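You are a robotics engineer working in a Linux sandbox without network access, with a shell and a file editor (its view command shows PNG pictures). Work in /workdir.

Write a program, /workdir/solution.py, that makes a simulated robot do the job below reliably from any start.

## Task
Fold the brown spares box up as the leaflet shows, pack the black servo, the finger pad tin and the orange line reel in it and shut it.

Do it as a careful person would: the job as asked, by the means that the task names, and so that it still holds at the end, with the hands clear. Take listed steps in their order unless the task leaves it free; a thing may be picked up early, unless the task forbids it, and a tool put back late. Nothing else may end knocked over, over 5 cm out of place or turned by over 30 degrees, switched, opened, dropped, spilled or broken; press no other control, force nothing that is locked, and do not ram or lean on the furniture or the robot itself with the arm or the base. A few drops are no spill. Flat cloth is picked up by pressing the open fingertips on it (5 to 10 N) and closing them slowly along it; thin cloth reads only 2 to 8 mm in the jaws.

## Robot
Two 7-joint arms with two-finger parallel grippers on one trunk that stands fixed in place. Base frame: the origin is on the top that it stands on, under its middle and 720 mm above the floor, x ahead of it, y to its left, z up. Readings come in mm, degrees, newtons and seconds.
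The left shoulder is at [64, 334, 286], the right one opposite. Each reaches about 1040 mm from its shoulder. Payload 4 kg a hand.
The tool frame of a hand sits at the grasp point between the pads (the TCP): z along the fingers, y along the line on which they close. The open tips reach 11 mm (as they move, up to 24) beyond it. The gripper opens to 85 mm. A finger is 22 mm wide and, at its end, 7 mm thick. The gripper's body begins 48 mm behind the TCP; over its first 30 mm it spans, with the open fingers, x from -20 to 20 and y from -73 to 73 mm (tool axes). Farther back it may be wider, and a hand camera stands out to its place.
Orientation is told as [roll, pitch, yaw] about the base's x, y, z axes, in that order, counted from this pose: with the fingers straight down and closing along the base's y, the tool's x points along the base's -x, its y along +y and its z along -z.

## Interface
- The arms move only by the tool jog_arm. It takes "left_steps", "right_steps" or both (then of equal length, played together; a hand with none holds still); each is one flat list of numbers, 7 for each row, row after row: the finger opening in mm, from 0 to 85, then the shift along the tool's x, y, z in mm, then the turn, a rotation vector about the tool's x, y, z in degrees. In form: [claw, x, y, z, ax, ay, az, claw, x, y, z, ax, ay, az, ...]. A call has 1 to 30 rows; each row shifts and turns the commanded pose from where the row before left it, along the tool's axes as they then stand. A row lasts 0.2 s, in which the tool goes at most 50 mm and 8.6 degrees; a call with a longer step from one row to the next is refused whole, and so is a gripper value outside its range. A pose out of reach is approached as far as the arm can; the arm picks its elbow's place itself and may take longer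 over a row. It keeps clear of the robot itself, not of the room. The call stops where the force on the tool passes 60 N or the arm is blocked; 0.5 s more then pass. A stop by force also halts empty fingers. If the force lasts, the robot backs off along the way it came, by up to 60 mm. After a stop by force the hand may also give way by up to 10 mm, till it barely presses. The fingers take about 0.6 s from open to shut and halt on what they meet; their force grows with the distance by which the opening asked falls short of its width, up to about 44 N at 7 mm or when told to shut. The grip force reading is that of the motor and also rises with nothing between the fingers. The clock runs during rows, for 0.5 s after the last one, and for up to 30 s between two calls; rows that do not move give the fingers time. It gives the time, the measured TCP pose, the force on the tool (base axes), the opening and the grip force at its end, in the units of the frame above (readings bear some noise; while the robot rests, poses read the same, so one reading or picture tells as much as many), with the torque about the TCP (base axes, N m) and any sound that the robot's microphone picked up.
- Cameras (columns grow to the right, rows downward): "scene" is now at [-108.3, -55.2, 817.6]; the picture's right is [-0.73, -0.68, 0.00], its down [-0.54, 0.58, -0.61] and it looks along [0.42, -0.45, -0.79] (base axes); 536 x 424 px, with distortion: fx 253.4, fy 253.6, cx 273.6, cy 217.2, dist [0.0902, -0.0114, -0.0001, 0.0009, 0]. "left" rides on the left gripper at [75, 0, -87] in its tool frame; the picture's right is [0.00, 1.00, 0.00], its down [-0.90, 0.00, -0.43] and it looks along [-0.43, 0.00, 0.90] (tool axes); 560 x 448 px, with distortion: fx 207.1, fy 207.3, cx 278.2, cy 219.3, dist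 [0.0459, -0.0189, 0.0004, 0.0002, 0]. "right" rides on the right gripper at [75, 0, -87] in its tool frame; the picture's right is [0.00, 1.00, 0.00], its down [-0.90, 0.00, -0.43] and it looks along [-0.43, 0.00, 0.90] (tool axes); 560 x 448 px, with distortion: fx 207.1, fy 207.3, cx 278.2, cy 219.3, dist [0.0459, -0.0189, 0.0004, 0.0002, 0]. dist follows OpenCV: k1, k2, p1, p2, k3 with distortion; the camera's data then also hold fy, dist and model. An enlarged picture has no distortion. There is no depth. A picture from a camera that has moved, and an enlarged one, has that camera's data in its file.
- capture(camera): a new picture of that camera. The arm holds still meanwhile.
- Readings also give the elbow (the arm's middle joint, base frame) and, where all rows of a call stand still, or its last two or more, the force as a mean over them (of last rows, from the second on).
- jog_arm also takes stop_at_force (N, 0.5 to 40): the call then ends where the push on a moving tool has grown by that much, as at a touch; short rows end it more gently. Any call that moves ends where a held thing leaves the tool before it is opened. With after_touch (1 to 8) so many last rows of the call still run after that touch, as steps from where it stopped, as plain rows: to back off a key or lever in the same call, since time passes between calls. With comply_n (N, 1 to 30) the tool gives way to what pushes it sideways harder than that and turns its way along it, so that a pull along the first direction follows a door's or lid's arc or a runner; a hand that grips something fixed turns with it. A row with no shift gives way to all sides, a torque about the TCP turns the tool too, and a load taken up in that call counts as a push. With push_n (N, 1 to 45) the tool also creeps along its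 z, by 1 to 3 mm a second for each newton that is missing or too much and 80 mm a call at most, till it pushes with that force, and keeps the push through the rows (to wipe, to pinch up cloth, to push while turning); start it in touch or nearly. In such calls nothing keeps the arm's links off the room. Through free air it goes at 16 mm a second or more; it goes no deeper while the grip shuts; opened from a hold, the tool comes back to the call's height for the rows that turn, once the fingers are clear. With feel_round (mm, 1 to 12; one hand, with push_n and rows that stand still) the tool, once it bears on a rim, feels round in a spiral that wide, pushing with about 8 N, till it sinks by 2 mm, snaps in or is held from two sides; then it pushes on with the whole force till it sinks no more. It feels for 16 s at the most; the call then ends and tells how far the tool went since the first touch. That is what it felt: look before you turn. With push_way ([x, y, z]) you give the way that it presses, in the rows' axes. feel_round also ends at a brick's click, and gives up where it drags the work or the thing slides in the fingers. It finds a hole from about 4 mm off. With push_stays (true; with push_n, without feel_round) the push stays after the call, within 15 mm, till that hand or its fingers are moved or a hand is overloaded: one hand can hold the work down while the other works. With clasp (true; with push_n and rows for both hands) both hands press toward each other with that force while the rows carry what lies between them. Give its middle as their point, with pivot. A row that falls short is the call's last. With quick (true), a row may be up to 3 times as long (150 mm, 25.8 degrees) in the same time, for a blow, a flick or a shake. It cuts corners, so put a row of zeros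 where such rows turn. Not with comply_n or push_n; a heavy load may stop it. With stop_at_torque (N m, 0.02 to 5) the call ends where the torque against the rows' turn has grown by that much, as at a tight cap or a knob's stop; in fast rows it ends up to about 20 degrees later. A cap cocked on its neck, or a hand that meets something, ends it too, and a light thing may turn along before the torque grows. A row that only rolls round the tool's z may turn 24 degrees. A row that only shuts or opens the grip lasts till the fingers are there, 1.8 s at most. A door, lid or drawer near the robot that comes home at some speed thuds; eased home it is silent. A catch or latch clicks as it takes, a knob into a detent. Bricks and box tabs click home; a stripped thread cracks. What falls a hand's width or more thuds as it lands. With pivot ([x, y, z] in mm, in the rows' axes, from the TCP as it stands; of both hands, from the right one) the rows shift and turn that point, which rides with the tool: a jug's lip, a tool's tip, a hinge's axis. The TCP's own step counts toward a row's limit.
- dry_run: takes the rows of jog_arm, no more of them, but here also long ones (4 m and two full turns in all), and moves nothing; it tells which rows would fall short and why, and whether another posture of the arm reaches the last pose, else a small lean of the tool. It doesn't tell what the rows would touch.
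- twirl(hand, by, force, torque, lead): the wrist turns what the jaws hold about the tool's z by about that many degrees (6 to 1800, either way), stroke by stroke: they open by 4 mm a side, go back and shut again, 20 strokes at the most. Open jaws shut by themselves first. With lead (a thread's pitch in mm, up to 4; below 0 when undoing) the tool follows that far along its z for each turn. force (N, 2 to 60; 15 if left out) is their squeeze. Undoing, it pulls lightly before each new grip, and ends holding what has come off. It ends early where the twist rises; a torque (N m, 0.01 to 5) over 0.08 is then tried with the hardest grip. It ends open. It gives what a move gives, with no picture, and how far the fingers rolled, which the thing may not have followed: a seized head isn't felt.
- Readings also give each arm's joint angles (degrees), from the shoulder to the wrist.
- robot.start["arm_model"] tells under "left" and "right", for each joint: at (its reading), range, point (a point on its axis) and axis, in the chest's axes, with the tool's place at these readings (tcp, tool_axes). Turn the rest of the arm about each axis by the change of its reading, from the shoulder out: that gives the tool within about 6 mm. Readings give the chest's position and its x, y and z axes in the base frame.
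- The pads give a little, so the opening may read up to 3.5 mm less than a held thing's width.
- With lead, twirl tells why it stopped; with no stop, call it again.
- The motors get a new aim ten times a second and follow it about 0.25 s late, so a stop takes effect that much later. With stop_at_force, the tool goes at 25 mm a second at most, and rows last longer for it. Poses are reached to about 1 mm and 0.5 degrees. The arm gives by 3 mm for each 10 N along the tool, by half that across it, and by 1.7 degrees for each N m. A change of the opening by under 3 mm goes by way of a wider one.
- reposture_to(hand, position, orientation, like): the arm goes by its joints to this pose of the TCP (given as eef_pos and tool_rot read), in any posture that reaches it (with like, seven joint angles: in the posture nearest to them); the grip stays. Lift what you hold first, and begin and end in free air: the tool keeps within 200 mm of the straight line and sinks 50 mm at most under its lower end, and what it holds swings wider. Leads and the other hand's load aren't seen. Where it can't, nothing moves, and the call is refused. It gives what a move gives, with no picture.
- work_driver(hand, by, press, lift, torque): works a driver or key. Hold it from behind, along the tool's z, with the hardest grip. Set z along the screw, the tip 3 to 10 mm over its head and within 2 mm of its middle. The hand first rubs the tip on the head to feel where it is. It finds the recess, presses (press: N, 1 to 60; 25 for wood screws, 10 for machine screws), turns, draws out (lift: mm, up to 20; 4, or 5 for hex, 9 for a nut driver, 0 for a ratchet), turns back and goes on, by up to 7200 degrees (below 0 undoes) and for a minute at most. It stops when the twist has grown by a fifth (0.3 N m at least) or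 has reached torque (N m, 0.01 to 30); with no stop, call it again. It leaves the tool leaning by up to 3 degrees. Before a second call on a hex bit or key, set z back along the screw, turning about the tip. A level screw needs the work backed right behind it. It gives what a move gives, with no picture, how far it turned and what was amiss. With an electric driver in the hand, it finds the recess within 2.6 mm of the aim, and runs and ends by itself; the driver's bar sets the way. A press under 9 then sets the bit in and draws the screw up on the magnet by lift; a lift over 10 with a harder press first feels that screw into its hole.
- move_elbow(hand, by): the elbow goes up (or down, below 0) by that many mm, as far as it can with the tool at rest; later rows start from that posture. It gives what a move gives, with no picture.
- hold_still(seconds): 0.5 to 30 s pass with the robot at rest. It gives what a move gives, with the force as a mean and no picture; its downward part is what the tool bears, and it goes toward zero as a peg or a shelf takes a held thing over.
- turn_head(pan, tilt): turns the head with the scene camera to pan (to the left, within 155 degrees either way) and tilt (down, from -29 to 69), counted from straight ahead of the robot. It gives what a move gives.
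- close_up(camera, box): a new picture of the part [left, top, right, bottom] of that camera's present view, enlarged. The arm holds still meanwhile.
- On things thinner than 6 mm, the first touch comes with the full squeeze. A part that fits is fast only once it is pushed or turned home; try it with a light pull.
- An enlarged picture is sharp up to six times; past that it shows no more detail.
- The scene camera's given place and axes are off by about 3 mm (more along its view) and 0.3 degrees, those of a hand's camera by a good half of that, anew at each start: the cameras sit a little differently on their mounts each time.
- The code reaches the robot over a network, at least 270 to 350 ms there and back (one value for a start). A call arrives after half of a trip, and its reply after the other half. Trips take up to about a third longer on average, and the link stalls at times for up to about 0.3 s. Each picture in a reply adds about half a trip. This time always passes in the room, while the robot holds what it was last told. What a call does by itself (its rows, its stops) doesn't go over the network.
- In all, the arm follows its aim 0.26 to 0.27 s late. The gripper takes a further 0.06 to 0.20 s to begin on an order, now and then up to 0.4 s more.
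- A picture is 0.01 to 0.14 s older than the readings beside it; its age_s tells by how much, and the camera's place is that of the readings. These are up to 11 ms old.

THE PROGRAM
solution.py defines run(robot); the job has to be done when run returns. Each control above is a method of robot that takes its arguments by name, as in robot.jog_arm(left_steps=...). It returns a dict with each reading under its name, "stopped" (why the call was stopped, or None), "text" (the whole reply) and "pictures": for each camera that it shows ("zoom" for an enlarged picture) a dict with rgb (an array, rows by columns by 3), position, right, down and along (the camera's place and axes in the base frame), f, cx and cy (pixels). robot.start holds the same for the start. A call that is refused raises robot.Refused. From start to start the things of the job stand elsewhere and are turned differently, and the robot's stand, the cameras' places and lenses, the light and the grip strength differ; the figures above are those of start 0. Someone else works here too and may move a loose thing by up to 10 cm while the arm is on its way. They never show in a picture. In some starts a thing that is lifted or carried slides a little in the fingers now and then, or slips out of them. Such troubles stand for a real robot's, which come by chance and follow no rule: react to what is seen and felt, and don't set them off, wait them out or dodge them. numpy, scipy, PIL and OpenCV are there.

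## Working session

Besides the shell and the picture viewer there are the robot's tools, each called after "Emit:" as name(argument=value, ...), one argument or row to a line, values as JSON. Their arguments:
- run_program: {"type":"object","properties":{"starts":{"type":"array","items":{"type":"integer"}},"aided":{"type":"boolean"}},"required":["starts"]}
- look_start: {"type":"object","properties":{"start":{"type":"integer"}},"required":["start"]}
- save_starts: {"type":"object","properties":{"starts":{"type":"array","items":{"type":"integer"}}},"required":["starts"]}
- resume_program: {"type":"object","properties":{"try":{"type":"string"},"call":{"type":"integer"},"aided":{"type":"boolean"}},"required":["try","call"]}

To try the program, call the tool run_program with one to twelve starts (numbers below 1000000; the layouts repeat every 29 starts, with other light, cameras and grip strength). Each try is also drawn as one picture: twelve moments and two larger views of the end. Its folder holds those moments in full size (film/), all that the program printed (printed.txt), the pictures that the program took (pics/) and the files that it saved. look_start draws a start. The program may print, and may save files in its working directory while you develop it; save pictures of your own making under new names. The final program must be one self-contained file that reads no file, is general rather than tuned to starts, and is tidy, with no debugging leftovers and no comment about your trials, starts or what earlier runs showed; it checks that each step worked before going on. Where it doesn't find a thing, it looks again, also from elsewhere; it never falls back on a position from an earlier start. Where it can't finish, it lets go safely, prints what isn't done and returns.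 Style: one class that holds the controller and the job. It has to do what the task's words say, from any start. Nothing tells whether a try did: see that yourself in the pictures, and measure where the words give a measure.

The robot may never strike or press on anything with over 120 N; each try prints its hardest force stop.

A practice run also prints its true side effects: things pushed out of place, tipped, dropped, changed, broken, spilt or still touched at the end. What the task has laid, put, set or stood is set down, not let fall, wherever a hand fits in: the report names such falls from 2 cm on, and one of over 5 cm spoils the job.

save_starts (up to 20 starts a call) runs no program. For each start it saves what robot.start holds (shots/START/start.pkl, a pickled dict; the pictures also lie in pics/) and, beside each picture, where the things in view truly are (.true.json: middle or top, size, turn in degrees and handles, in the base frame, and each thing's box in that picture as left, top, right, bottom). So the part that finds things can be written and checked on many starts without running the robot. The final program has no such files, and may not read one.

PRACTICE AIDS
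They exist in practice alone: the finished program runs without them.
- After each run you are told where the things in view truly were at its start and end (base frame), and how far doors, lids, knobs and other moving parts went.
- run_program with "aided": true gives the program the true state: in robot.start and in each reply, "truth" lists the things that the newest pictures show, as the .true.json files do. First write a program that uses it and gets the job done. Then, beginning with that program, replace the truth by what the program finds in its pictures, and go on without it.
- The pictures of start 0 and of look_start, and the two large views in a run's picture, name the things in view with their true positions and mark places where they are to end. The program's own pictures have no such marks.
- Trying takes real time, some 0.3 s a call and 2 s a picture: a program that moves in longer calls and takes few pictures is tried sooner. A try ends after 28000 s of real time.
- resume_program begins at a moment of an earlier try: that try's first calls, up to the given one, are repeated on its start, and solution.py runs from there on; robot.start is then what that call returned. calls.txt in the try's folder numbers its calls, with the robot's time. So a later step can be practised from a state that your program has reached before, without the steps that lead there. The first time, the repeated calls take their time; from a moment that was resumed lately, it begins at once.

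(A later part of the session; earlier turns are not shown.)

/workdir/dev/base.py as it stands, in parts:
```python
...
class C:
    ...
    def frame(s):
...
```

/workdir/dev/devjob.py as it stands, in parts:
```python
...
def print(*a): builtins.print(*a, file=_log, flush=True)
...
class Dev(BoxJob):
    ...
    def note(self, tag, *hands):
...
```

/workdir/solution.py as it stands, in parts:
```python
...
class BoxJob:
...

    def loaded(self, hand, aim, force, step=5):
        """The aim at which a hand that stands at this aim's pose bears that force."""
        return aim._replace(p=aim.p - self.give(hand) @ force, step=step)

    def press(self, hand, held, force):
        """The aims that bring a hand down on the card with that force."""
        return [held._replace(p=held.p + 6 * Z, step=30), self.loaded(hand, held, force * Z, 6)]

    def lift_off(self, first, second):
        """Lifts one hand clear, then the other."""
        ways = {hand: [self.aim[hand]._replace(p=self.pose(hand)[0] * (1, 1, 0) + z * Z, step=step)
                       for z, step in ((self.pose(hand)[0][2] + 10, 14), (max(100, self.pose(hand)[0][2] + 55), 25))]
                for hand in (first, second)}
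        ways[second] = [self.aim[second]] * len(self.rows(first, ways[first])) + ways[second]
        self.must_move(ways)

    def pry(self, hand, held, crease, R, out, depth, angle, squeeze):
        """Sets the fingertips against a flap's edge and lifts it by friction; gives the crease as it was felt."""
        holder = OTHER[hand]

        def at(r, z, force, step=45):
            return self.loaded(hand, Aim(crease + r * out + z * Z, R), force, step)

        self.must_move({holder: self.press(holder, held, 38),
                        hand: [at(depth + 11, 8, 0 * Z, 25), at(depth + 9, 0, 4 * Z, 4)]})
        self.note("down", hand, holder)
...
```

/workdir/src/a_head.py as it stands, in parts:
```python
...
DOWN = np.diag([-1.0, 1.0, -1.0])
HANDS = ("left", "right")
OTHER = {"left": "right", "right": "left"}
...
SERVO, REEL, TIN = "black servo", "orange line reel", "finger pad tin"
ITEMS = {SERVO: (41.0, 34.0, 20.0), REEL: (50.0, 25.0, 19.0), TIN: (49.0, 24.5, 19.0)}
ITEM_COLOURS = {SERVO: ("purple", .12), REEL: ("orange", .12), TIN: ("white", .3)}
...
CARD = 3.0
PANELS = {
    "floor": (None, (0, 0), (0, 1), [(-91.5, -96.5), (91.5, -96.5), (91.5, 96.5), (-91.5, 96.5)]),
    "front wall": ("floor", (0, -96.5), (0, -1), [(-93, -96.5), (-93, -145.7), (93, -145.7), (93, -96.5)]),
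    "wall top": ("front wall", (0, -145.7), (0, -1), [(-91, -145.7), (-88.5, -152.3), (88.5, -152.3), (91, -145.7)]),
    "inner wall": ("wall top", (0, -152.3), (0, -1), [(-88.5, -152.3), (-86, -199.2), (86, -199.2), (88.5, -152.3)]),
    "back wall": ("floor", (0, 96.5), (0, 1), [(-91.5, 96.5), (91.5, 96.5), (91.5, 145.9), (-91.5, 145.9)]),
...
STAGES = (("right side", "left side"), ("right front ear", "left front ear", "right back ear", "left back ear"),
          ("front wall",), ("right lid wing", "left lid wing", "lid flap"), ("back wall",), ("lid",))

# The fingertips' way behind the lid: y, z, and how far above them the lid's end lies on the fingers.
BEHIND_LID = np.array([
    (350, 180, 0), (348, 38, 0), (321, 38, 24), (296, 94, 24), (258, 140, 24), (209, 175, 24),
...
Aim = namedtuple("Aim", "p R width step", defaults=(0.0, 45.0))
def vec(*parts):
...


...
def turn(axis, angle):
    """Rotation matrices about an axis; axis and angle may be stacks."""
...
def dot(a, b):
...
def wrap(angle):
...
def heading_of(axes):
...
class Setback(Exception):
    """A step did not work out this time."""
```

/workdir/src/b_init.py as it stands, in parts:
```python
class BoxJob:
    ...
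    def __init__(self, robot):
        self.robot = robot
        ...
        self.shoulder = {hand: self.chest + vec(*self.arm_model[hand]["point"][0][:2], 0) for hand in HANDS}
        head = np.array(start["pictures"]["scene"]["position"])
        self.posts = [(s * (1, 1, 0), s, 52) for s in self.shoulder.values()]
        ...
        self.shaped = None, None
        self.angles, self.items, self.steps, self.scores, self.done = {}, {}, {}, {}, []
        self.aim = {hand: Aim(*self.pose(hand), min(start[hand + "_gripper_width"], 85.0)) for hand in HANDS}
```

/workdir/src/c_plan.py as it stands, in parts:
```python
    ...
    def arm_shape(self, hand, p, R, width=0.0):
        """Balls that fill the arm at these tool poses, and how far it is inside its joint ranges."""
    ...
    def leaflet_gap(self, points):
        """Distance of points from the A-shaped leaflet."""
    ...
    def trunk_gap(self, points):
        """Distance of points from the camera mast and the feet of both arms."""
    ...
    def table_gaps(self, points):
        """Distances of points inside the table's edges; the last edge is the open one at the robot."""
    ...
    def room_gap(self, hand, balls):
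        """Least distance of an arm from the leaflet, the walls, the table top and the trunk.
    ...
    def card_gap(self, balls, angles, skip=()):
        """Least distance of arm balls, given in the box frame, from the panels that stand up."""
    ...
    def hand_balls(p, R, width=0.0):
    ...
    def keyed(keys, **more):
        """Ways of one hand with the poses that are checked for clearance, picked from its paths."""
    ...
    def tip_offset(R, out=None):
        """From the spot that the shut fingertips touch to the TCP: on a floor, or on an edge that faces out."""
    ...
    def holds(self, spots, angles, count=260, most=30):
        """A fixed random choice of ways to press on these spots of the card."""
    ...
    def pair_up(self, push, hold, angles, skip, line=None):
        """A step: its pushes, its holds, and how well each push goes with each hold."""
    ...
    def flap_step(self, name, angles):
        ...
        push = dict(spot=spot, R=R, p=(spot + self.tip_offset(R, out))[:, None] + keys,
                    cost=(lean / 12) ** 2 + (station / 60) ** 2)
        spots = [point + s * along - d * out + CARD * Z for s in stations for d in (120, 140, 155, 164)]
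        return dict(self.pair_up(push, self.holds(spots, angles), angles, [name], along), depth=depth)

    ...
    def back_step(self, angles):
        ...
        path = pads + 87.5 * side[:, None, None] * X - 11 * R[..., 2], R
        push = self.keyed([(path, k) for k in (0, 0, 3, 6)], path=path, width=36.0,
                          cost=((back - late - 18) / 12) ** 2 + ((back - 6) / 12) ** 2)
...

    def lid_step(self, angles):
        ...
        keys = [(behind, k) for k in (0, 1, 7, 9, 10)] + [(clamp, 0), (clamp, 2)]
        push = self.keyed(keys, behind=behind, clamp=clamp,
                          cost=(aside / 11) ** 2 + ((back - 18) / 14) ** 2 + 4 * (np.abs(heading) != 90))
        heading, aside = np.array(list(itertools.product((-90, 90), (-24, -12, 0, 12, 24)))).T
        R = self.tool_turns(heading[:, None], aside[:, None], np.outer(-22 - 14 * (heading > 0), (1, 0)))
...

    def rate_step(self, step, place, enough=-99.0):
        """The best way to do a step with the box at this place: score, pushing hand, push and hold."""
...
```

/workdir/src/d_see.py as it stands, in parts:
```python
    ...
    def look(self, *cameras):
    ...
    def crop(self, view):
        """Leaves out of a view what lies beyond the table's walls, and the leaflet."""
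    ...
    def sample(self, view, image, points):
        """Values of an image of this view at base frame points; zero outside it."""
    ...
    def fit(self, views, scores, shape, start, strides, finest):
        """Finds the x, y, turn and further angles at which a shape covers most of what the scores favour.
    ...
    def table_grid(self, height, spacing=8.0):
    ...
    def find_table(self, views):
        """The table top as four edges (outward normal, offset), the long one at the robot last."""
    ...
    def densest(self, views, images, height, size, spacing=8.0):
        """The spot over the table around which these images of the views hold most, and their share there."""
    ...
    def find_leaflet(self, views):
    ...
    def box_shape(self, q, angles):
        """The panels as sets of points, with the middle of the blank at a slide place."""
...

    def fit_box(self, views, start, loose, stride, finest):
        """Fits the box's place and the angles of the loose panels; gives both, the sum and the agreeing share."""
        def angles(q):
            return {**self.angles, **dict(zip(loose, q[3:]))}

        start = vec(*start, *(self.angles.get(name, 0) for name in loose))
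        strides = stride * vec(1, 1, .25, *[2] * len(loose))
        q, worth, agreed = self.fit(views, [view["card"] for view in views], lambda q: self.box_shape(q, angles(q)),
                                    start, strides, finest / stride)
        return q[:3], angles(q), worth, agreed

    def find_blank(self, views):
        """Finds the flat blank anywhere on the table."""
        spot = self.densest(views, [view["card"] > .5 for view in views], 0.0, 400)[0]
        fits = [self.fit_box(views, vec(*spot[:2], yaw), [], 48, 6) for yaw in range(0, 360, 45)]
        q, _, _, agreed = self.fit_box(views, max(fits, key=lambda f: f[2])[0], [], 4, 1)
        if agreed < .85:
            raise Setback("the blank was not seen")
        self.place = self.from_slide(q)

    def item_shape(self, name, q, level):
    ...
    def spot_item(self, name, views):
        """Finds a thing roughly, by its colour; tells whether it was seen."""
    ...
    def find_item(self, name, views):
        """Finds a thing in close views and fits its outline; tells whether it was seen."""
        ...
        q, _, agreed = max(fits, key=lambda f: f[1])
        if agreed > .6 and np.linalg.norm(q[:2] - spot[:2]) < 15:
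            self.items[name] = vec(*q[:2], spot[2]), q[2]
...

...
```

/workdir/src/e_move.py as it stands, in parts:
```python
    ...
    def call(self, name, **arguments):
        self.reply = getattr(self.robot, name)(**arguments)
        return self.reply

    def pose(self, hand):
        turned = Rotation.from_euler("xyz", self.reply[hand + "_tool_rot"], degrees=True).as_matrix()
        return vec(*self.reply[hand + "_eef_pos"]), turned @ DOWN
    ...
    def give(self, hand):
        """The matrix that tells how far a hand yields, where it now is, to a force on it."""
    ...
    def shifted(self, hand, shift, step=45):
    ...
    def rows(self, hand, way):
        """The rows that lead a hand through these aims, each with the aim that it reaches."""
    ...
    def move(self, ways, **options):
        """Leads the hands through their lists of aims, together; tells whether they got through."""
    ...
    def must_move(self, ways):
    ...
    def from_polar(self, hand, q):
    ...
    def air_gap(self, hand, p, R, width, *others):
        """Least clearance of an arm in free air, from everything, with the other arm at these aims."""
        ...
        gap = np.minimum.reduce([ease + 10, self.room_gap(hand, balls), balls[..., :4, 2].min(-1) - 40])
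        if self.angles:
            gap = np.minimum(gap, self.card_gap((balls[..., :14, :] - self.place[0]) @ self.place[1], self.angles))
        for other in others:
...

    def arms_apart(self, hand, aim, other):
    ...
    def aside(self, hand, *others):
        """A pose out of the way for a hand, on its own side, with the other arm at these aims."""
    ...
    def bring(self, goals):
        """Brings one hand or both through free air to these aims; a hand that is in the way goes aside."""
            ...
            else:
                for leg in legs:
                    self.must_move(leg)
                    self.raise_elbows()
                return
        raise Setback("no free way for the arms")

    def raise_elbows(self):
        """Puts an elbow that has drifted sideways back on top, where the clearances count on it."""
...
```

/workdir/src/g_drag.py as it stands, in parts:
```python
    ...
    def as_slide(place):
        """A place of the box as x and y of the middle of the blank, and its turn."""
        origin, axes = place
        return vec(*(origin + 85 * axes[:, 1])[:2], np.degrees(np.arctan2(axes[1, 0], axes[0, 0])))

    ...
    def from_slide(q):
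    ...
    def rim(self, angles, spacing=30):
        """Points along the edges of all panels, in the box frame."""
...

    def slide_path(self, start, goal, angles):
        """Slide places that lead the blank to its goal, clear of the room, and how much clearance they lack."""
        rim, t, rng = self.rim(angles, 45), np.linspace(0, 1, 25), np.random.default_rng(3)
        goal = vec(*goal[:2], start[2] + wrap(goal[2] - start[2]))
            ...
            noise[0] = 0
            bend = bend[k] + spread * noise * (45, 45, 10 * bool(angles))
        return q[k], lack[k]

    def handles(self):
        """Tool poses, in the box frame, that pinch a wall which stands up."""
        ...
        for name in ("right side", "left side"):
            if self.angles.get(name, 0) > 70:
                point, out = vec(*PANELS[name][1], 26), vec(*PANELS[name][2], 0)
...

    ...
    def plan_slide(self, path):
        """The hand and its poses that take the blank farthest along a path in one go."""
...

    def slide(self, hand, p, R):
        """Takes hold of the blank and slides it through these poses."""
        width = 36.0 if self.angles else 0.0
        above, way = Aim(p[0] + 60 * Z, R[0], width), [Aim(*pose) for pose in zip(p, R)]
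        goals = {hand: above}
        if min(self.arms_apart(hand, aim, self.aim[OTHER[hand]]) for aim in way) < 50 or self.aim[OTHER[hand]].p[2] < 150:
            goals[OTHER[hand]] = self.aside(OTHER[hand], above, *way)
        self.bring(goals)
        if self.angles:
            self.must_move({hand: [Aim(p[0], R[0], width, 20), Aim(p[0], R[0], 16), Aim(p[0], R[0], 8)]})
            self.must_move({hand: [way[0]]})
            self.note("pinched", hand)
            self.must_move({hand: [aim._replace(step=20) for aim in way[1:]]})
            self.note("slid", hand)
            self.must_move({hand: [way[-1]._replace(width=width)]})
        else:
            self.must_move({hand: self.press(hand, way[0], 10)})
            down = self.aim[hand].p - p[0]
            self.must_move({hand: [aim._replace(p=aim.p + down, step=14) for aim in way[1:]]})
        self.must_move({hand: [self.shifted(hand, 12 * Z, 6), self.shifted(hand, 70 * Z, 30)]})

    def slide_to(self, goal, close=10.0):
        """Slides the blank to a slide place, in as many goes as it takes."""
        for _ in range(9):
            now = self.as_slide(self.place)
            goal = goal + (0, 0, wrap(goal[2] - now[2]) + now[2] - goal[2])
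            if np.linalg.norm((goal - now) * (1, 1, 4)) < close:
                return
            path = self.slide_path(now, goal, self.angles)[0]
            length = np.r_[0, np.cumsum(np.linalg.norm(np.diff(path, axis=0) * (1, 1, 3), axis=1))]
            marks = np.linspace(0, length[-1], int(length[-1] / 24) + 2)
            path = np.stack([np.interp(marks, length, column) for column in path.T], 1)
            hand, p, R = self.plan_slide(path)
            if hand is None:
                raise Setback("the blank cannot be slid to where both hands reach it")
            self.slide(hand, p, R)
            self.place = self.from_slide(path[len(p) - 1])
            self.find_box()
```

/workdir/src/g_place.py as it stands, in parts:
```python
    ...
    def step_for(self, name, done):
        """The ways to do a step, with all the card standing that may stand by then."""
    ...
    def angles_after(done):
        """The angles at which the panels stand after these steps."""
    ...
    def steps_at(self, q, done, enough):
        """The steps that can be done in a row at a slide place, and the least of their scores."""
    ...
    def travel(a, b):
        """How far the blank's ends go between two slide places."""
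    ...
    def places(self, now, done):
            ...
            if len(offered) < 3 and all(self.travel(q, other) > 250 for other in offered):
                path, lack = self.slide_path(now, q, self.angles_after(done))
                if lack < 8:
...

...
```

```bash
cd /workdir; python - <<'E'
p='src/d_see.py'; s=open(p).read()
s=s.replace("np.linalg.norm(q[:2] - spot[:2]) < 15","np.linalg.norm(q[:2] - spot[:2]) < 28")
s=s.replace('''    def fit_box(self, views, start, loose, stride, finest):
        """Fits the box's place and the angles of the loose panels; gives both, the sum and the agreeing share."""
        def angles(q):
            return {**self.angles, **dict(zip(loose, q[3:]))}

        start = vec(*start, *(self.angles.get(name, 0) for name in loose))
        strides = stride * vec(1, 1, .25, *[2] * len(loose))
        q, worth, agreed = self.fit(views, [view["card"] for view in views], lambda q: self.box_shape(q, angles(q)),
                                    start, strides, finest / stride)
        return q[:3], angles(q), worth, agreed

    def find_blank(self, views):
        """Finds the flat blank anywhere on the table."""
        spot = self.densest(views, [view["card"] > .5 for view in views], 0.0, 400)[0]
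        fits = [self.fit_box(views, vec(*spot[:2], yaw), [], 48, 6) for yaw in range(0, 360, 45)]
        q, _, _, agreed = self.fit_box(views, max(fits, key=lambda f: f[2])[0], [], 4, 1)
        if agreed < .85:
            raise Setback("the blank was not seen")
        self.place = self.from_slide(q)
''','''    def fit_box(self, views, start, angles, stride, finest):
        """Fits the box's place and, in fine strides, its loose panels; gives the sum, both and the agreeing share."""
        locked = TRAY if "front wall" in self.done else ()
        loose = [name for name in angles if name not in locked and stride < 10]

        def bent(q):
            return {**angles, **dict(zip(loose, q[3:]))}

        q, worth, agreed = self.fit(views, [view["card"] for view in views], lambda q: self.box_shape(q, bent(q)),
                                    vec(*start, *(angles[name] for name in loose)),
                                    stride * vec(1, 1, .25, *[3] * len(loose)), finest / stride)
        return worth, q[:3], bent(q), agreed

    def search_box(self, views):
        """The rough slide place of the box, anywhere on the table."""
        spot = self.densest(views, [view["card"] > .5 for view in views], 0.0, 400)[0]
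        fits = [self.fit_box(views, vec(*spot[:2], yaw), self.angles, 48, 6) for yaw in range(0, 360, 45)]
        return max(fits, key=lambda f: f[0])[1]

    def find_box(self, cameras, *guesses):
        """Looks at the box, and finds its place and its panels' angles from the present or these other guesses.

        Where the outline does not agree with the pictures, the head looks too and the search goes wider.
        """
        views, q = self.look(*cameras), self.as_slide(self.place)
        for wide in (False, True):
            if wide:
                self.face(self.place[0])
                views += self.look("scene")
                q = self.search_box(views)
            _, q, angles, agreed = max((self.fit_box(views, q, angles, 4, .5) for angles in (*guesses, self.angles)),
                                       key=lambda f: f[0])
            if agreed > (.85 if wide else .94):
                self.place, self.angles = self.from_slide(q), angles
                return
        raise Setback("the box was not seen")

    def face(self, point):
        """Turns the head toward a point on the table."""
        x, y, z = point - self.head
        self.call("turn_head", pan=float(np.clip(np.degrees(np.arctan2(y, x)), -120, 120)),
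                  tilt=float(np.clip(np.degrees(np.arctan2(-z, np.hypot(x, y))), 35, 62)))
''')
s=s.rstrip('\n')+'''

    def lookout(self, views):
        """The hand and the pose from which to see most of the table that these views do not show well."""
        grid = self.table_grid(10.0, 40.0)
        grid = grid[(self.table_gaps(grid).min(-1) > 20) & (self.leaflet_gap(grid) > 0)]
        shown = [self.sample(view, view["seen"], grid) * np.interp(np.linalg.norm(grid - view["eye"], axis=1), (450, 700), (1, .85))
                 for view in views]
        q = np.array(list(itertools.product(np.arange(-120, 121, 20), (300, 420, 540), (290, 400), [0], [0], [0])), float)
        best = []
        for hand in HANDS:
            p, R = self.from_polar(hand, q)
            gain = np.exp(-(np.linalg.norm((p[:, None] - grid)[..., :2], axis=-1) / 220) ** 2) @ (1 - np.max(shown, 0))
            gain *= self.air_gap(hand, p, R, self.aim[hand].width, self.aim[OTHER[hand]]) > 15
            best.append((gain.max(), hand, Aim(p[np.argmax(gain)], R[np.argmax(gain)], self.aim[hand].width)))
        return max(best, key=lambda entry: entry[0])[1:]

    def seek_items(self, views):
        """Looks for the things whose places are not known, from ever other places."""
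        for _ in range(7):
            missing = [name for name in ITEMS if name not in self.items and not self.spot_item(name, views)]
            if not missing:
                return
            hand, aim = self.lookout(views)
            self.bring({hand: aim})
            self.face(aim.p * (1, 1, 0))
            views = views + self.look(hand, "scene")
        raise Setback(f"the {missing[0]} was not seen")
'''
open(p,'w').write(s)

p='src/a_head.py'; s=open(p).read()
s=s.replace('''
# The fingertips' way behind''','''TRAY = ("right side", "left side", "right front ear", "left front ear", "front wall", "wall top", "inner wall")

# Where the things go in the box frame: clear of the wings, of the flap and of the finger that holds the floor.
PACKED = {SERVO: (0, 50, CARD), TIN: (-34, -6, CARD), REEL: (34, -6, CARD)}

# The fingertips' way behind''')
s=s.replace('''ITEMS = {SERVO: (41.0, 34.0, 20.0), REEL: (50.0, 25.0, 19.0), TIN: (49.0, 24.5, 19.0)}''','''ITEMS = {SERVO: (39.0, 32.0, 20.0), TIN: (49.0, 24.5, 19.0), REEL: (50.0, 25.0, 19.0)}''')
open(p,'w').write(s)

p='src/b_init.py'; s=open(p).read()
s=s.replace('''        head = np.array(start["pictures"]["scene"]["position"])''','''        self.head = head = np.array(start["pictures"]["scene"]["position"])''')
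s=s.replace('''        self.angles, self.items, self.steps, self.scores, self.done = {}, {}, {}, {}, []
''','''        self.angles, self.items, self.steps, self.scores, self.done = {}, {}, {}, {}, []
        self.carrying = self.pinching = None
''')
open(p,'w').write(s)

p='src/e_move.py'; s=open(p).read()
s=s.replace('''                for leg in legs:
                    self.must_move(leg)
                    self.raise_elbows()
                return
''','''                for leg in legs:
                    self.must_move(leg)
                    self.raise_elbows()
                return
''')
s=s.rstrip('\n')+'''

    def loaded(self, hand, aim, force, step=5):
        """The aim at which a hand that stands at this aim's pose bears that force."""
        return aim._replace(p=aim.p - self.give(hand) @ force, step=step)

    def press(self, hand, held, force):
        """The aims that bring a hand down on the card with that force."""
        return [held._replace(p=held.p + 6 * Z, step=30), self.loaded(hand, held, force * Z, 6)]

    def lift_off(self, *hands):
        """Lifts these hands straight up and clear, one after the other."""
        ways, wait = {}, 0
        for hand in hands:
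            p = self.pose(hand)[0]
            ways[hand] = [self.aim[hand]] * wait + [self.aim[hand]._replace(p=vec(*p[:2], z), step=step)
                                                    for z, step in ((p[2] + 10, 14), (max(100, p[2] + 55), 25))]
            wait = len(self.rows(hand, ways[hand]))
        self.must_move(ways)

    def pinch(self, hand, width=0.0):
        """Shuts the fingers on the card where they stand, or opens them that wide."""
        self.pinching = None if width else hand
        self.must_move({hand: [self.aim[hand]._replace(width=width)]})
'''
open(p,'w').write(s)
E
cat > src/f_carry.py <<'E'

    # ------------------------------------------------------------------ carrying the things

    def grip_poses(self, name, centres, headings, lean):
        """Tool poses that hold a thing which stands at these places, and their clearances by hand."""
        R = turn(Z, headings + 180.0) @ turn(Y, lean) @ DOWN
        tilt = np.radians(abs(lean))
        p = centres + (5 + 9 * np.cos(tilt) + 11 * np.sin(tilt)) * Z - 12 * R[..., 2]
        width = ITEMS[name][0] + 16
        balls = self.hand_balls(p, R, width)
        near = self.card_gap((balls - self.place[0]) @ self.place[1], self.angles)
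        for other, (centre, _) in self.items.items():
            if other != name:
                away = np.linalg.norm((balls[:, :2] - centre)[..., :2], axis=-1).min(1)
                near = np.minimum(near, away - ITEMS[other][1] - 13)
        gaps = {}
        for hand in HANDS:
            shape, ease = self.arm_shape(hand, p[:, None] + np.outer((0, 75), Z), R[:, None], width)
            gaps[hand] = np.minimum(np.minimum(ease, self.room_gap(hand, shape)).min(1), 2 * near + 8)
        return p, R, gaps

    def plan_carry(self, name, spots, costs):
        """The best hand to take a thing and set it on one of these spots, with both poses and where it ends; or None."""
        centre, yaw = self.items[name]
        headings = yaw + np.arange(0, 360, 180 if name == SERVO else 20)
        spot, heading = np.array(list(itertools.product(range(len(spots)), np.arange(0, 360, 30 if len(spots) > 1 else 10)))).T
        best = (0.0, None)
        for lean in (0.0, 15.0, -15.0, 30.0, -30.0):
            p, R, take = self.grip_poses(name, centre, headings, lean)
            q, Q, leave = self.grip_poses(name, spots[spot], heading, lean)
            for hand in HANDS:
                there = (np.linalg.norm(p + 75 * Z - self.aim[hand].p, axis=1) < 60) & (self.twists(R, self.aim[hand].R) < 12)
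                takes = np.minimum(take[hand], 30) + 12 * there * (take[hand] > 5)
                i = np.argmax(takes)
                swing = np.abs(wrap(heading - headings[i])) / 60
                worths = np.minimum(leave[hand], 30) + takes[i] - costs[spot] - swing - (lean / 8) ** 2 + 100
                j = np.argmax(worths * (leave[hand] > 0))
                if min(take[hand][i], leave[hand][j]) > 0 and worths[j] > best[0]:
                    best = (worths[j], (hand, Aim(p[i], R[i]), Aim(q[j], Q[j]), (spots[spot[j]], yaw + heading[j] - headings[i])))
        return best[1]

    @staticmethod
    def twists(R, other):
        """The angles between tool axes."""
        return np.degrees(np.arccos(np.clip(((R * other).sum((-1, -2)) - 1) / 2, -1, 1)))

    def carry(self, name, spots, costs):
        """Takes a thing and sets it on the best of these spots; tells whether a hand reaches both."""
        hand = None
        for _ in range(5):
            plan = self.plan_carry(name, spots, costs)
            if plan is None:
                return False
            take, leave, end = plan[1:]
            above = Aim(take.p + 75 * Z, take.R, 80)
            if hand == plan[0] and np.linalg.norm(above.p - self.aim[hand].p) < 30 and self.twists(above.R, self.aim[hand].R) < 25:
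                break
            hand = plan[0]
            self.bring({hand: above})
            views = self.look(hand)
            if not self.find_item(name, views):
                del self.items[name]
                self.seek_items(views + self.look("scene"))
                hand = None
        else:
            raise Setback(f"the {name} did not stay where it was seen")
        self.must_move({hand: [above, take._replace(width=80, step=25)]})
        self.carrying = hand, name
        del self.items[name]
        self.must_move({hand: [take._replace(width=ITEMS[name][0] - 11)]})
        self.check_grip()
        self.must_move({hand: [self.shifted(hand, 75 * Z, 25)]})
        self.bring({hand: Aim(leave.p + 75 * Z, leave.R, self.aim[hand].width)})
        self.check_grip()
        self.set_down(leave.p[2])
        self.items[name] = end
        if not self.find_item(name, self.look(hand)):
            del self.items[name]
            raise Setback(f"the {name} was not seen where it was set down")
        return True

    def grips(self):
        hand, name = self.carrying
        return self.reply[hand + "_gripper_width"] > self.aim[hand].width + 2

    def check_grip(self):
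        if not self.grips():
            raise Setback(f"the {self.carrying[1]} is not in the hand")

    def set_down(self, height):
        """Lowers what is carried till it is felt to stand, with the TCP about at that height, and lets go."""
        hand, name = self.carrying
        self.move({hand: [self.shifted(hand, (height + 18 - self.aim[hand].p[2]) * Z, 25)]})
        self.move({hand: [self.shifted(hand, -26 * Z, 2.5)]}, stop_at_force=4)
        self.note("set down", hand)
        self.move({hand: [self.aim[hand]._replace(width=ITEMS[name][0] + 16)]})
        self.carrying = None
        self.lift_off(hand)

    def room_for(self, points, paths):
        """How far points on the table are from where the flat blank goes on these slide paths."""
        origin, axes = self.from_slide(np.concatenate(paths))
        local = np.einsum("kij,nki->nkj", axes, points[:, None] - origin)[..., :2]
        return np.linalg.norm(local - np.clip(local, (-141, -200), (141, 371)), axis=-1).min(1)

    def park(self, name, paths):
        """Sets a thing on a free spot of the table, off these slide paths."""
        spots = self.table_grid(0.0, 30.0).reshape(-1, 3)
        spots = spots[(self.table_gaps(spots).min(-1) > 55) & (self.leaflet_gap(spots) > 80) & (self.trunk_gap(spots) > 70)]
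        for other, (centre, _) in self.items.items():
            spots = spots[np.linalg.norm(spots - centre, axis=1) > (105 if other != name else 0)]
        room = self.room_for(spots, paths)
        far = np.linalg.norm(spots - paths[-1][-1] * (1, 1, 0), axis=1) + np.linalg.norm(spots - self.items[name][0], axis=1) / 2
        costs = np.maximum(110 - room, 0) / 3 + far / 40
        order = [k for k in np.argsort(costs) if room[k] > 78][:240:3]
        if not order or not self.carry(name, spots[order], costs[order]):
            raise Setback(f"no free spot was found for the {name}")

    def clear_way(self, paths, later):
        """Takes the loose things off these slide paths and, where it can, off the later ones too."""
        for name in ITEMS:
            if not self.is_packed(name) and self.room_for(self.items[name][0][None], paths)[0] < 64:
                for count in range(len(later), -1, -1):
                    try:
                        self.park(name, paths + later[:count])
                        break
                    except Setback:
                        if self.carrying or name not in self.items or not count:
                            raise

    def is_packed(self, name):
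        return "front wall" in self.done and np.abs((self.items[name][0] - self.place[0]) @ self.place[1]).max() < 66

    def pack(self):
        """Sets the things in the box; one that no hand can bring there at once is first set down nearer."""
        for name in ITEMS:
            for _ in range(3):
                spot = self.place[0] + self.place[1] @ PACKED[name]
                if not self.is_packed(name) and not self.carry(name, spot[None], np.zeros(1)):
                    self.park(name, [self.as_slide(self.place)[None]])
            if not self.is_packed(name):
                raise Setback(f"the {name} is not in the box")
E
python - <<'E'
p='/workdir/src/g_drag.py'; s=open(p).read()
s=s.replace("np.degrees(np.arctan2(axes[1, 0], axes[0, 0])))","heading_of(axes))")
s=s.replace('''        if self.angles:
            p, R, cost = self.handles()''','''        if self.done:
            p, R, cost = self.handles()''')
s=s.replace("            if self.angles.get(name, 0) > 70:","            if name in self.done:")
s=s.replace("(45, 45, 10 * bool(angles))","(45, 45, 10 * bool(done))").replace("def slide_path(self, start, goal, angles):","def slide_path(self, start, goal, done):").replace("self.rim(angles, 45)","self.rim(self.angles_after(done), 45)")
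a=s.index('    def slide(self, hand, p, R):')
s=s[:a]+'''    def slide(self, hand, p, R):
        """Takes hold of the blank and slides it through these poses; tells whether it was still there to take."""
        width, before = 36.0 if self.done else 0.0, self.place
        above, way = Aim(p[0] + 60 * Z, R[0], width), [Aim(*pose) for pose in zip(p, R)]
        goals = {hand: above}
        if min(self.arms_apart(hand, aim, self.aim[OTHER[hand]]) for aim in way) < 50 or self.aim[OTHER[hand]].p[2] < 150:
            goals[OTHER[hand]] = self.aside(OTHER[hand], above, *way)
        self.bring(goals)
        self.find_box([hand])
        shift = self.place[0] + self.place[1] @ ((p[0] - before[0]) @ before[1]) - p[0]
        if np.linalg.norm(shift) > 15:
            return False
        way = [aim._replace(p=aim.p + shift * (1 - k / len(way)), step=20) for k, aim in enumerate(way)]
        if self.done:
            self.must_move({hand: [way[0]._replace(p=way[0].p + 50 * Z, width=width)] + [way[0]._replace(width=w) for w in (width, 16, 8)]})
            self.pinch(hand)
            self.must_move({hand: way[1:]})
            self.pinch(hand, width)
        else:
            self.must_move({hand: self.press(hand, way[0], 10)})
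            down = self.aim[hand].p - way[0].p
            self.must_move({hand: [aim._replace(p=aim.p + down, step=14) for aim in way[1:]]})
        self.lift_off(hand)
        return True

    def slide_to(self, goal, names, later):
        """Slides the blank to a slide place, in as many goes as it takes till these steps can be done there."""
        for _ in range(10):
            now = self.as_slide(self.place)
            goal = vec(*goal[:2], goal[2] if self.done else now[2])
            near = self.travel(now, goal) < 9
            if near or self.travel(now, goal) < 60 and self.steps_at(now, self.done, 6.0)[0][:len(names)] == names:
                self.clear_way([now[None]], later)
                return
            path = self.slide_path(now, goal, self.done)[0]
            self.clear_way([path], later)
            length = np.r_[0, np.cumsum(self.travel(path[:-1], path[1:]))]
            marks = np.linspace(0, length[-1], int(length[-1] / 24) + 2)
            path = np.stack([np.interp(marks, length, column) for column in path.T], 1)
            hand, p, R = self.plan_slide(path)
            if hand is None:
                break
            if self.slide(hand, p, R):
                self.place = self.from_slide(path[len(p) - 1])
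                self.find_box([hand])
        raise Setback("the blank could not be slid to where both hands reach it")
'''
open(p,'w').write(s)
p='/workdir/src/g_place.py'; s=open(p).read()
s=s.replace("self.slide_path(now, q, self.angles_after(done))","self.slide_path(now, q, done)")
open(p,'w').write(s)
E
cat > src/h_fold.py <<'E'

    # ------------------------------------------------------------------ folding

    def posed(self, p, R, step=45.0):
        """The aim for a tool pose that is given in the box frame."""
        return Aim(self.place[0] + self.place[1] @ p, self.place[1] @ R, 0.0, step)

    def take_up(self, name, first, lift=65.0):
        """Chooses how to do a step here, brings both hands over it and looks where the box now is.

        Gives the pushing hand, the holding hand, and the push and the hold in the box frame.
        """
        step = self.step_for(name, self.done)
        for _ in range(3):
            score, hand, i, j = self.rate_step(step, self.place, 0.0)
            if score < 0:
                raise Setback(f"the hands cannot both reach the {name}")
            push, hold = ({key: value[k] for key, value in ways.items() if key != "width"}
                          for ways, k in ((step["push"], i), (step["hold"], j)))
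            goals = {hand: (push["p"][first], push["R"][first]), OTHER[hand]: (hold["p"][0] + lift * Z, hold["R"][0])}
            self.bring({h: self.posed(*pose) for h, pose in goals.items()})
            self.find_box(HANDS)
            if all(np.linalg.norm(self.posed(*pose).p - self.aim[h].p) < 14 for h, pose in goals.items()):
                return hand, OTHER[hand], push, hold
        raise Setback("the box did not stay where it was seen")

    def pry(self, hand, held, crease, R, out, depth, angle, squeeze):
        """Sets the fingertips against a flap's edge and lifts it by friction; corrects the crease by what is felt."""
        holder = OTHER[hand]

        def at(r, z, force, step=45):
            return self.loaded(hand, Aim(crease + r * out + z * Z, R), force, step)

        self.must_move({holder: self.press(holder, held, 38),
                        hand: [at(depth + 11, 8, 0 * Z, 25), at(depth + 9, 0, 4 * Z, 4)]})
        self.note("down", hand, holder)
        crease[2] = self.pose(hand)[0][2] if self.force(hand)[2] > 1.5 else crease[2]
        brace = self.loaded(holder, held, 38 * Z - .6 * squeeze * out, 3)
        self.must_move({hand: [at(depth, 0, 3 * Z + out, 4), at(depth, 0, 2 * Z + squeeze * out, 3)],
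                        holder: [self.aim[holder]] * 3 + [brace]})
        self.note("push", hand, holder)
        if dot(self.force(hand), out) > .4 * squeeze:
            crease += (dot(self.pose(hand)[0] - crease, out) - depth) * out
        way = []
        for a in np.radians(np.arange(0, angle + 1, 3)):
            radial, across = np.cos(a) * out + np.sin(a) * Z, np.sin(a) * out - np.cos(a) * Z
            way.append(at(depth * np.cos(a), depth * np.sin(a), squeeze * radial + min(24 * a, 5) * across))
        self.must_move({hand: way})
        self.note("pried", hand, holder)

    def fold_flap(self, name):
        """Pries a side, a wing or the flap up, gets behind its edge and pushes it right over, as it springs half back."""
        hand, holder, push, hold = self.take_up(name, 1)
        most, dwell = next(value for key, value in OVERBEND.items() if name.endswith(key))
        held, depth = self.posed(hold["p"][0], hold["R"][0]), push["depth"]
        out = self.place[1] @ vec(*PANELS[name][2], 0)
        spot, R = self.posed(push["spot"], push["R"][0])[:2]
        crease = spot + self.tip_offset(R, out)

        def at(r, z, force=0 * Z, speed=45):
            return self.loaded(hand, Aim(crease + r * out + z * Z, R), force, speed)

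        self.pry(hand, held, crease, R, out, depth, 36, 18)
        way = [at(depth + 6, .55 * depth, speed=8), at(depth + 6, 3, speed=12), at(depth - 2, 2, 12 * out, 4)]
        for a in np.radians(np.arange(20, 91, 7)):
            way.append(at(depth * np.cos(a), 2 + min(depth * (np.sin(a) - .26), depth - 17), max(12 - 5 * a, 6) * out))
        self.must_move({hand: way, holder: [self.loaded(holder, held, 38 * Z - 5 * out, 2)]})
        self.note("upright", hand, holder)
        way, radius = [], depth - 12
        for a in np.radians(np.linspace(100, most - 3, 6)):
            force = np.interp(a, np.radians((132, 150)), (6, 20)) if "side" in name else 6
            way.append(at(radius * np.cos(a) + 1.5 * np.sin(a), radius * np.sin(a) + 1.5 - 1.5 * np.cos(a),
                          force * (np.sin(a) * out - np.cos(a) * Z), 8))
        for _ in range(4):
            self.must_move({hand: way})
            corner = self.pose(hand)[0] - crease - 1.5 * Z
            reached = np.degrees(np.arctan2(corner[2], dot(corner, out))) % 360 + 2.3
            self.note(f"over {reached:.1f}", hand, holder)
            if reached > most - 2 or self.force(hand)[2] > 38:
                break
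            way = [self.shifted(hand, -min(1.1 * (most - reached), 6) * Z, 4)]
        if dwell:
            self.must_move({hand: [self.aim[hand]] * dwell})
        self.lift_off(hand, holder)

    def sweep_ear(self, name):
        hand, holder, push, hold = self.take_up(name, 0)
        way = [self.posed(*pose) for pose in zip(push["path"], push["turns"])]
        self.must_move({holder: self.press(holder, self.posed(hold["p"][0], hold["R"][0]), 22),
                        hand: [way[0]._replace(step=15)] + way[1:7]})
        self.must_move({hand: way[7:] + way[-1:] * 14})
        self.note("swept", hand, holder)
        self.must_move({hand: way[-2:7:-1]})
        self.lift_off(hand, holder)

    def roll_front(self, name):
        """Rolls the front strip over the ears, pushes its end home from inside and presses its tabs into their slots."""
        hand, holder, push, hold = self.take_up(name, 1)
        held, out = self.posed(hold["p"][0], hold["R"][0]), -self.place[1][:, 1]
        spot, R = self.posed(push["spot"], push["R"][0])[:2]
        crease = spot + 149 * out + self.tip_offset(R, out)

        def at(y, z, force=0 * Z, speed=45):
            return self.loaded(hand, Aim(crease - (149 + y) * out + z * Z, R), force, speed)

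        self.pry(hand, held, crease, R, out, 50.2, 45, 14)
        self.must_move({hand: [at(-205, 32, speed=8), at(-205, 3, speed=12)],
                        holder: [self.loaded(holder, held, 38 * Z - 4 * out, 2)]})
        self.note("seat", hand, holder)
        self.must_move({hand: [at(y, z, f * out, 6) for y, z, f in (
            (-197, 2, 9), (-188, 20, 8), (-168, 48, 5), (-140, 66, 4), (-110, 71, 3), (-82, 67, 2))]})
        self.note("rolled", hand, holder)
        self.must_move({hand: [at(y, z, f * out + g * Z, 5) for y, z, f, g in (
            (-70, 60, 2, 3), (-66, 52, 1, 8), (-72, 64, 1, 2), (-60, 57, 2, 4), (-48, 52, 1, 5), (-42, 46, 0, 5))]})
        self.note("over", hand, holder)
        self.must_move({hand: [at(-39, 36, 4 * Z, 5), at(-41, 22, 4 * Z - 2 * out, 5)]})
        inside = self.place[1] @ push["R"][-1]
        base = crease - 149 * out - self.tip_offset(R, out) + self.tip_offset(inside, -out)

        def home(y, z, f, g, speed=4):
            self.must_move({hand: [self.loaded(hand, Aim(base - y * out + z * Z, inside), g * Z - f * out, speed)],
                            holder: [self.loaded(holder, held, 46 * Z + .6 * f * out, 3)]})
            self.note(f"home {y:.0f} {z} {f}", hand, holder)
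            return dot(base - self.pose(hand)[0], out)

        self.clicks = 0
        y = home(-70, 10, 4, 2)
        for _ in range(3):
            home(y - 2, 9, 14, -2)
            home(max(y - 10, -89), 13, 24, -4, 3)
            y = home(max(y - 18, -89), 20, 26, -4, 2)
            y = home(home(y, 20, 9, 0) - 1, 9, 9, 3)
            if y > -80:
                continue
            top = Aim(crease - 56 * out + 52 * Z - self.tip_offset(R, out) + self.tip_offset(R), R)
            within = Aim(base + 68 * out + 9 * Z, inside, 0, 8)
            self.must_move({hand: [within, within._replace(p=within.p + 55 * Z, step=20), top._replace(p=top.p + 12 * Z, step=20),
                                   self.loaded(hand, top, 26 * Z)], holder: [self.loaded(holder, held, 38 * Z, 3)]})
            self.note("top", hand, holder)
            if self.clicks:
                break
            self.must_move({hand: [top._replace(p=top.p + 12 * Z, step=10), within._replace(p=within.p + 55 * Z - 15 * out, step=20),
                                   within._replace(p=within.p - 15 * out, step=15)]})
            y = home(-70, 10, 4, 2)
        self.lift_off(hand, holder)

    def crease_back(self, name):
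        """Raises the lid by a wing and holds it up for a while, so that it will bend at the foot of the back wall."""
        hand, holder, push, hold = self.take_up(name, 0)
        way = [self.posed(*pose, 16) for pose in zip(push["path"], push["turns"])]
        self.must_move({holder: self.press(holder, self.posed(hold["p"][0], hold["R"][0]), 28),
                        hand: [way[0]._replace(p=way[0].p + 60 * Z, width=36)] * 2 + [way[0]._replace(width=36)]})
        self.pinch(hand)
        self.must_move({hand: way[1:7] + way[6:7] * 10})
        self.note("raised", hand)
        self.must_move({hand: way[7:]})
        self.pinch(hand, 30)
        self.note("let go", hand)
        self.lift_off(hand, holder)

    def shut_lid(self, name):
        """One hand brings the lid over from behind and clamps it; the other bends the flap in behind the front wall."""
        hand, holder, push, hold = self.take_up(name, 0, 45.0)
        back = self.place[1][:, 1]
        behind, clamp = ([self.posed(*pose, 16) for pose in zip(push[part], push[part + " turns"])] for part in ("behind", "clamp"))
        stop, guide = (self.posed(hold["p"][k], hold["R"][k], 20) for k in (0, -1))

        def off(aim, shift, step=20):
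            return aim._replace(p=aim.p + shift, step=step)

        def tuck(away, step=5):
            return self.loaded(holder, off(guide, -away * back), -2 * back, step)

        self.must_move({hand: [aim._replace(step=40) for aim in behind[:2]],
                        holder: [off(stop, 35 * Z - 12 * back), off(stop, -10 * back), off(stop, 0 * Z, 5)]})
        self.note("behind", hand, holder)
        self.must_move({hand: behind[2:8]})
        self.note("raise", hand, holder)
        self.must_move({hand: behind[8:]})
        self.note("raise", hand, holder)
        self.must_move({hand: [self.loaded(hand, clamp[0], force * Z) for force in (6, 28)]})
        self.note("clamp", hand, holder)
        self.must_move({holder: [off(stop, -35 * back), off(guide, -50 * back, 30), tuck(20, 10)]})
        self.note("tuck 20", holder)
        self.must_move({holder: [tuck(0, 4)]})
        self.note("tuck 0", holder)
        self.must_move({hand: [self.loaded(hand, aim, 28 * Z) for aim in clamp[1:] for _ in range(2)],
                        holder: [tuck(0)] * 3 + [tuck(9, 1.5), tuck(25)]})
        self.note("lower", hand, holder)
        top = off(guide, 22 * back - 3 * Z)
        self.must_move({holder: [off(guide, -25 * back + 35 * Z), off(top, 38 * Z), self.loaded(holder, top, 12 * Z)]})
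        self.note("press", hand, holder)
        self.must_move({holder: [self.aim[holder]] * 10})
        self.lift_off(hand, holder)

    def fold(self, name):
        """Does a step, and looks whether the card stays as it should."""
        moves = {"front wall": self.roll_front, "back wall": self.crease_back, "lid": self.shut_lid}
        moves.get(name, self.sweep_ear if "ear" in name else self.fold_flap)(name)
        wanted = {panel: angle for panel, angle in self.angles_after(self.done + [name]).items()
                  if self.angles_after(self.done).get(panel) != angle}
        self.angles = {**dict.fromkeys(wanted, 0.0), **self.angles}
        halfway = {panel: (self.angles[panel] + angle) / 2 for panel, angle in wanted.items()}
        self.find_box(HANDS, {**self.angles, **wanted}, {**self.angles, **halfway})
        self.note("done " + name)
        if self.angles[name] < next(angle for key, angle in LEAST_ANGLE.items() if name.endswith(key)):
            raise Setback(f"the {name} did not stay folded")
        self.done.append(name)
        if name == "front wall":
            self.angles.update(dict.fromkeys(TRAY, 90.0))

    @staticmethod
    def reach(width):
        """How far the fingertips stand beyond the TCP at this opening."""
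        return np.sqrt(57.5 ** 2 - (width / 2 - 5.5) ** 2) - 33
E
cat > src/i_job.py <<'E'

    # ------------------------------------------------------------------ the job

    def survey(self):
        """Lifts the hands over the leaflet's height and finds the table, the leaflet, the blank and the things."""
        if self.table is None:
            views = [self.view(picture) for picture in self.robot.start["pictures"].values()]
            self.move({hand: [self.aim[hand]._replace(p=vec(*self.aim[hand].p[:2], 370))] for hand in HANDS})
            views += self.look("scene")
        else:
            views = self.look(*HANDS)
            for side in (-300, 300):
                self.face(vec(350, side, 0))
                views += self.look("scene")
        self.find_table(views)
        self.find_leaflet(views)
        views = [self.crop(view) for view in views]
        _, q, _, agreed = self.fit_box(views, self.search_box(views), {}, 4, 1)
        if agreed < .85:
            raise Setback("the blank was not seen")
        self.place = self.from_slide(q)
        self.seek_items(views)

    def work(self):
        """Does all that is left to do."""
        if self.place is None:
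            self.survey()
        else:
            self.face(self.place[0])
            self.find_box(("scene", *HANDS))
            if len(self.items) < len(ITEMS):
                self.seek_items(self.look("scene", *HANDS))
        plan = self.plan_work(self.as_slide(self.place), self.done, len(self.scores) + 9000)
        if plan is None:
            raise Setback("no place was found where both hands reach the card")
        unpacked = sum("back wall" not in names for _, names in itertools.takewhile(lambda leg: "back wall" not in leg[1], plan)) + 1
        for k, (path, names) in enumerate(plan):
            self.slide_to(path[-1], names, [later for later, _ in plan[k + 1:unpacked]])
            for name in names:
                if name == "back wall":
                    self.pack()
                self.fold(name)

    def let_go(self):
        """Sets down what is carried, opens a pinch and lifts the hands that are low, the higher one first."""
        if self.carrying and self.grips():
            self.set_down(27.0)
        self.carrying = None
        if self.pinching:
            self.pinch(self.pinching, 30)
        low = sorted((hand for hand in HANDS if self.pose(hand)[0][2] < 95), key=lambda hand: -self.pose(hand)[0][2])
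        if low:
            self.lift_off(*low)

    def withdraw(self):
        """Takes both hands away from the box."""
        for hand in HANDS:
            self.bring({hand: self.aside(hand, self.aim[OTHER[hand]], Aim(self.place[0] + 60 * Z, DOWN))})

    def attempt(self, action):
        """Carries out an action; gives what went wrong, or None."""
        try:
            action()
        except (Setback, self.robot.Refused) as error:
            self.note(f"setback: {error}")
            return str(error)

    def run(self):
        for _ in range(14):
            trouble = self.attempt(self.work)
            self.attempt(self.let_go)
            if not trouble:
                break
        if self.place is not None:
            self.attempt(self.withdraw)
        if trouble:
            left = [name for names in STAGES for name in names if name not in self.done]
            loose = [name for name in ITEMS if name not in self.items or not self.is_packed(name)]
            print(f"Not finished, as {trouble}. Not folded: {', '.join(left) or 'nothing'}. Not packed: {', '.join(loose) or 'nothing'}.")
        else:
            print("The box is folded, packed and shut.")
E
python - <<'E'
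p='/workdir/src/c_plan.py'; s=open(p).read()
s=s.replace('''                    cost=(lean / 12) ** 2 + (station / 60) ** 2)''','''                    depth=depth + 0 * lean, cost=(lean / 12) ** 2 + (station / 60) ** 2)''')
s=s.replace('''        return dict(self.pair_up(push, self.holds(spots, angles), angles, [name], along), depth=depth)''','''        return self.pair_up(push, self.holds(spots, angles), angles, [name], along)''')
s=s.replace("path=path, width=36.0,","path=path[0], turns=R, width=36.0,")
s=s.replace('''        push = self.keyed(keys, behind=behind, clamp=clamp,
                          cost=(aside / 11) ** 2 + ((back - 18) / 14) ** 2 + 4 * (np.abs(heading) != 90))
''','''        push = self.keyed(keys, cost=(aside / 11) ** 2 + ((back - 18) / 14) ** 2 + 4 * (np.abs(heading) != 90))
        (push["behind"], push["behind turns"]), (push["clamp"], push["clamp turns"]) = behind, clamp
''')
open(p,'w').write(s)
p='/workdir/src/a_head.py'; s=open(p).read()
s=s.replace('''
# Where the things go in''','''
# How far a flap is bent over and for how many rows it is held there, and the least angle at which a panel counts as folded.
OVERBEND = {"side": (161, 0), "wing": (176, 7), "flap": (110, 0)}
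LEAST_ANGLE = {"side": 68, "ear": 45, "front wall": 75, "wing": 72, "flap": 35, "back wall": 11, "lid": 80}

# Where the things go in''')
open(p,'w').write(s)
p='/workdir/src/e_move.py'; s=open(p).read()
s=s.replace('''        self.reply = getattr(self.robot, name)(**arguments)
        return self.reply
''','''        reply = getattr(self.robot, name)(**arguments)
        self.reply = reply if "left_eef_pos" in reply else self.reply
        self.clicks += str(reply.get("heard")).count("click")
        return reply
''')
open(p,'w').write(s)
p='/workdir/src/b_init.py'; s=open(p).read()
s=s.replace("        self.carrying = self.pinching = None\n","        self.carrying = self.pinching = None\n        self.clicks = 0\n")
open(p,'w').write(s)
E
grep -n "side'" dev/e1[0-2].py dev/e9.py | head; cat runs/036*/log.txt | grep -E "home|let go" | cut -c1-200 | head -24
```

```text
dev/e9.py:4:        j.angles.update({'left side': 90, 'right side': 90}); j.place = j.true_place()
145 338 home -70 10 4: r tip[ 14.2 -56.6   8.5] e[-1  3 -1] F[0 3 2] | LS90 LBE78 RBE81 RS90 FW90 LFE90 WT98 IW56 RFE90 | box [1. 1.] 0.0 
146 339 home -71 9 14: r tip[ 14.3 -60.6   8.6] e[-1  6 -2] F[-2  5  0] | LS90 LBE78 RBE81 RS90 FW89 LFE90 WT97 IW62 RFE90 | box [1. 1.] 0.0 
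147 341 home -79 13 24: r tip[ 14.8 -68.   13.8] e[-1 12 -3] F[ 0 19  3] | LS90 LBE78 RBE81 RS90 FW89 LFE90 WT83 IW83 RFE90 | box [1. 1.] 0.0 
148 343 home -87 20 26: r tip[ 14.6 -75.7  18.1] e[-1 14 -6] F[ 1 21 -3] | LS90 LBE78 RBE81 RS90 FW90 LFE90 WT70 IW106 RFE90 | box [1. 1.] 0.0 
149 345 home -89 20 9: r tip[ 14.4 -78.1  17.9] e[-1  3 -3] F[0 6 0] | LS90 LBE78 RBE81 RS90 FW90 LFE90 WT74 IW106 RFE90 | box [ 1. -1.] 0.0 
150 346 home -92 9 9: r tip[ 15.1 -77.9   7.5] e[ 1  6 -1] F[0 9 5] | LS90 LBE78 RBE81 RS90 FW90 LFE90 WT80 IW100 RFE90 | box [ 1. -1.] 0.0  heard: click, click
151 348 home -93 9 14: r tip[ 15.1 -77.9   7.5] e[ 0 10 -4] F[ 1 16 -1] | LS90 LBE78 RBE81 RS90 FW90 LFE90 WT80 IW100 RFE90 | box [ 1. -1.] 0.0 
152 349 home -89 13 24: r tip[ 14.5 -78.3   9.4] e[-1 12 -7] F[ 2 19 -6] | LS90 LBE78 RBE81 RS90 FW90 LFE90 WT80 IW100 RFE90 | box [ 1. -1.] 0.0 
153 351 home -89 20 26: r tip[ 13.7 -77.8  16.3] e[-2 14 -7] F[ 0 22 -8] | BW2 LS90 LBE78 RBE81 RS90 FW90 LFE90 WT80 IW100 RFE90 | box [ 1. -1.] 0.0 2
154 352 home -91 20 9: r tip[ 13.8 -77.9  15.9] e[-1  5 -5] F[ 0  7 -4] | BW2 LS90 LBE78 RBE81 RS90 FW90 LFE90 WT80 IW100 RFE90 | box [ 1. -1.] 0.0 1
155 354 home -92 9 9: r tip[ 14.  -78.2   9. ] e[0 6 1] F[-1 10  5] | LS90 LBE78 RBE81 RS90 FW90 LFE90 WT80 IW100 RFE90 | box [ 1. -1.] 0.0 
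156 355 home -93 9 14: r tip[ 14.  -78.4   9. ] e[-1 10 -2] F[-2 15  2] | LS90 LBE78 RBE81 RS90 FW90 LFE90 WT80 IW100 RFE90 | box [ 1. -1.] 0.0 
157 356 home -89 13 24: r tip[ 13.9 -78.3  10.7] e[-2 12 -6] F[ 2 19 -7] | LS90 LBE78 RBE81 RS90 FW90 LFE90 WT80 IW100 RFE90 | box [ 1. -1.] 0.0 1
158 358 home -89 20 26: r tip[ 13.7 -77.9  15.5] e[-2 14 -8] F[ 1 19 -7] | BW2 LS90 LBE78 RBE81 RS90 FW90 LFE90 WT80 IW100 RFE90 | box [ 1. -1.] 0.0 2
159 359 home -91 20 9: r tip[ 15.3 -78.8  18. ] e[ 0  5 -3] F[0 6 0] | LS90 LBE78 RBE81 RS90 FW90 LFE90 WT82 IW99 RFE90 | box [ 1. -1.] 0.0 
160 361 home -93 9 9: r tip[ 15.5 -78.8   7.9] e[ 1  6 -1] F[ 2 10  5] | LS90 LBE78 RBE81 RS90 FW90 LFE90 WT82 IW98 RFE90 | box [ 1. -1.] 0.0 
161 362 let go: r tip[ 14.6 -58.1   8.5] e[ 0 -1 -1] F[0 0 0] | LS90 LBE78 RBE81 RS90 FW90 LFE90 WT82 IW97 RFE90 | box [ 1. -1.] 0.0 
```

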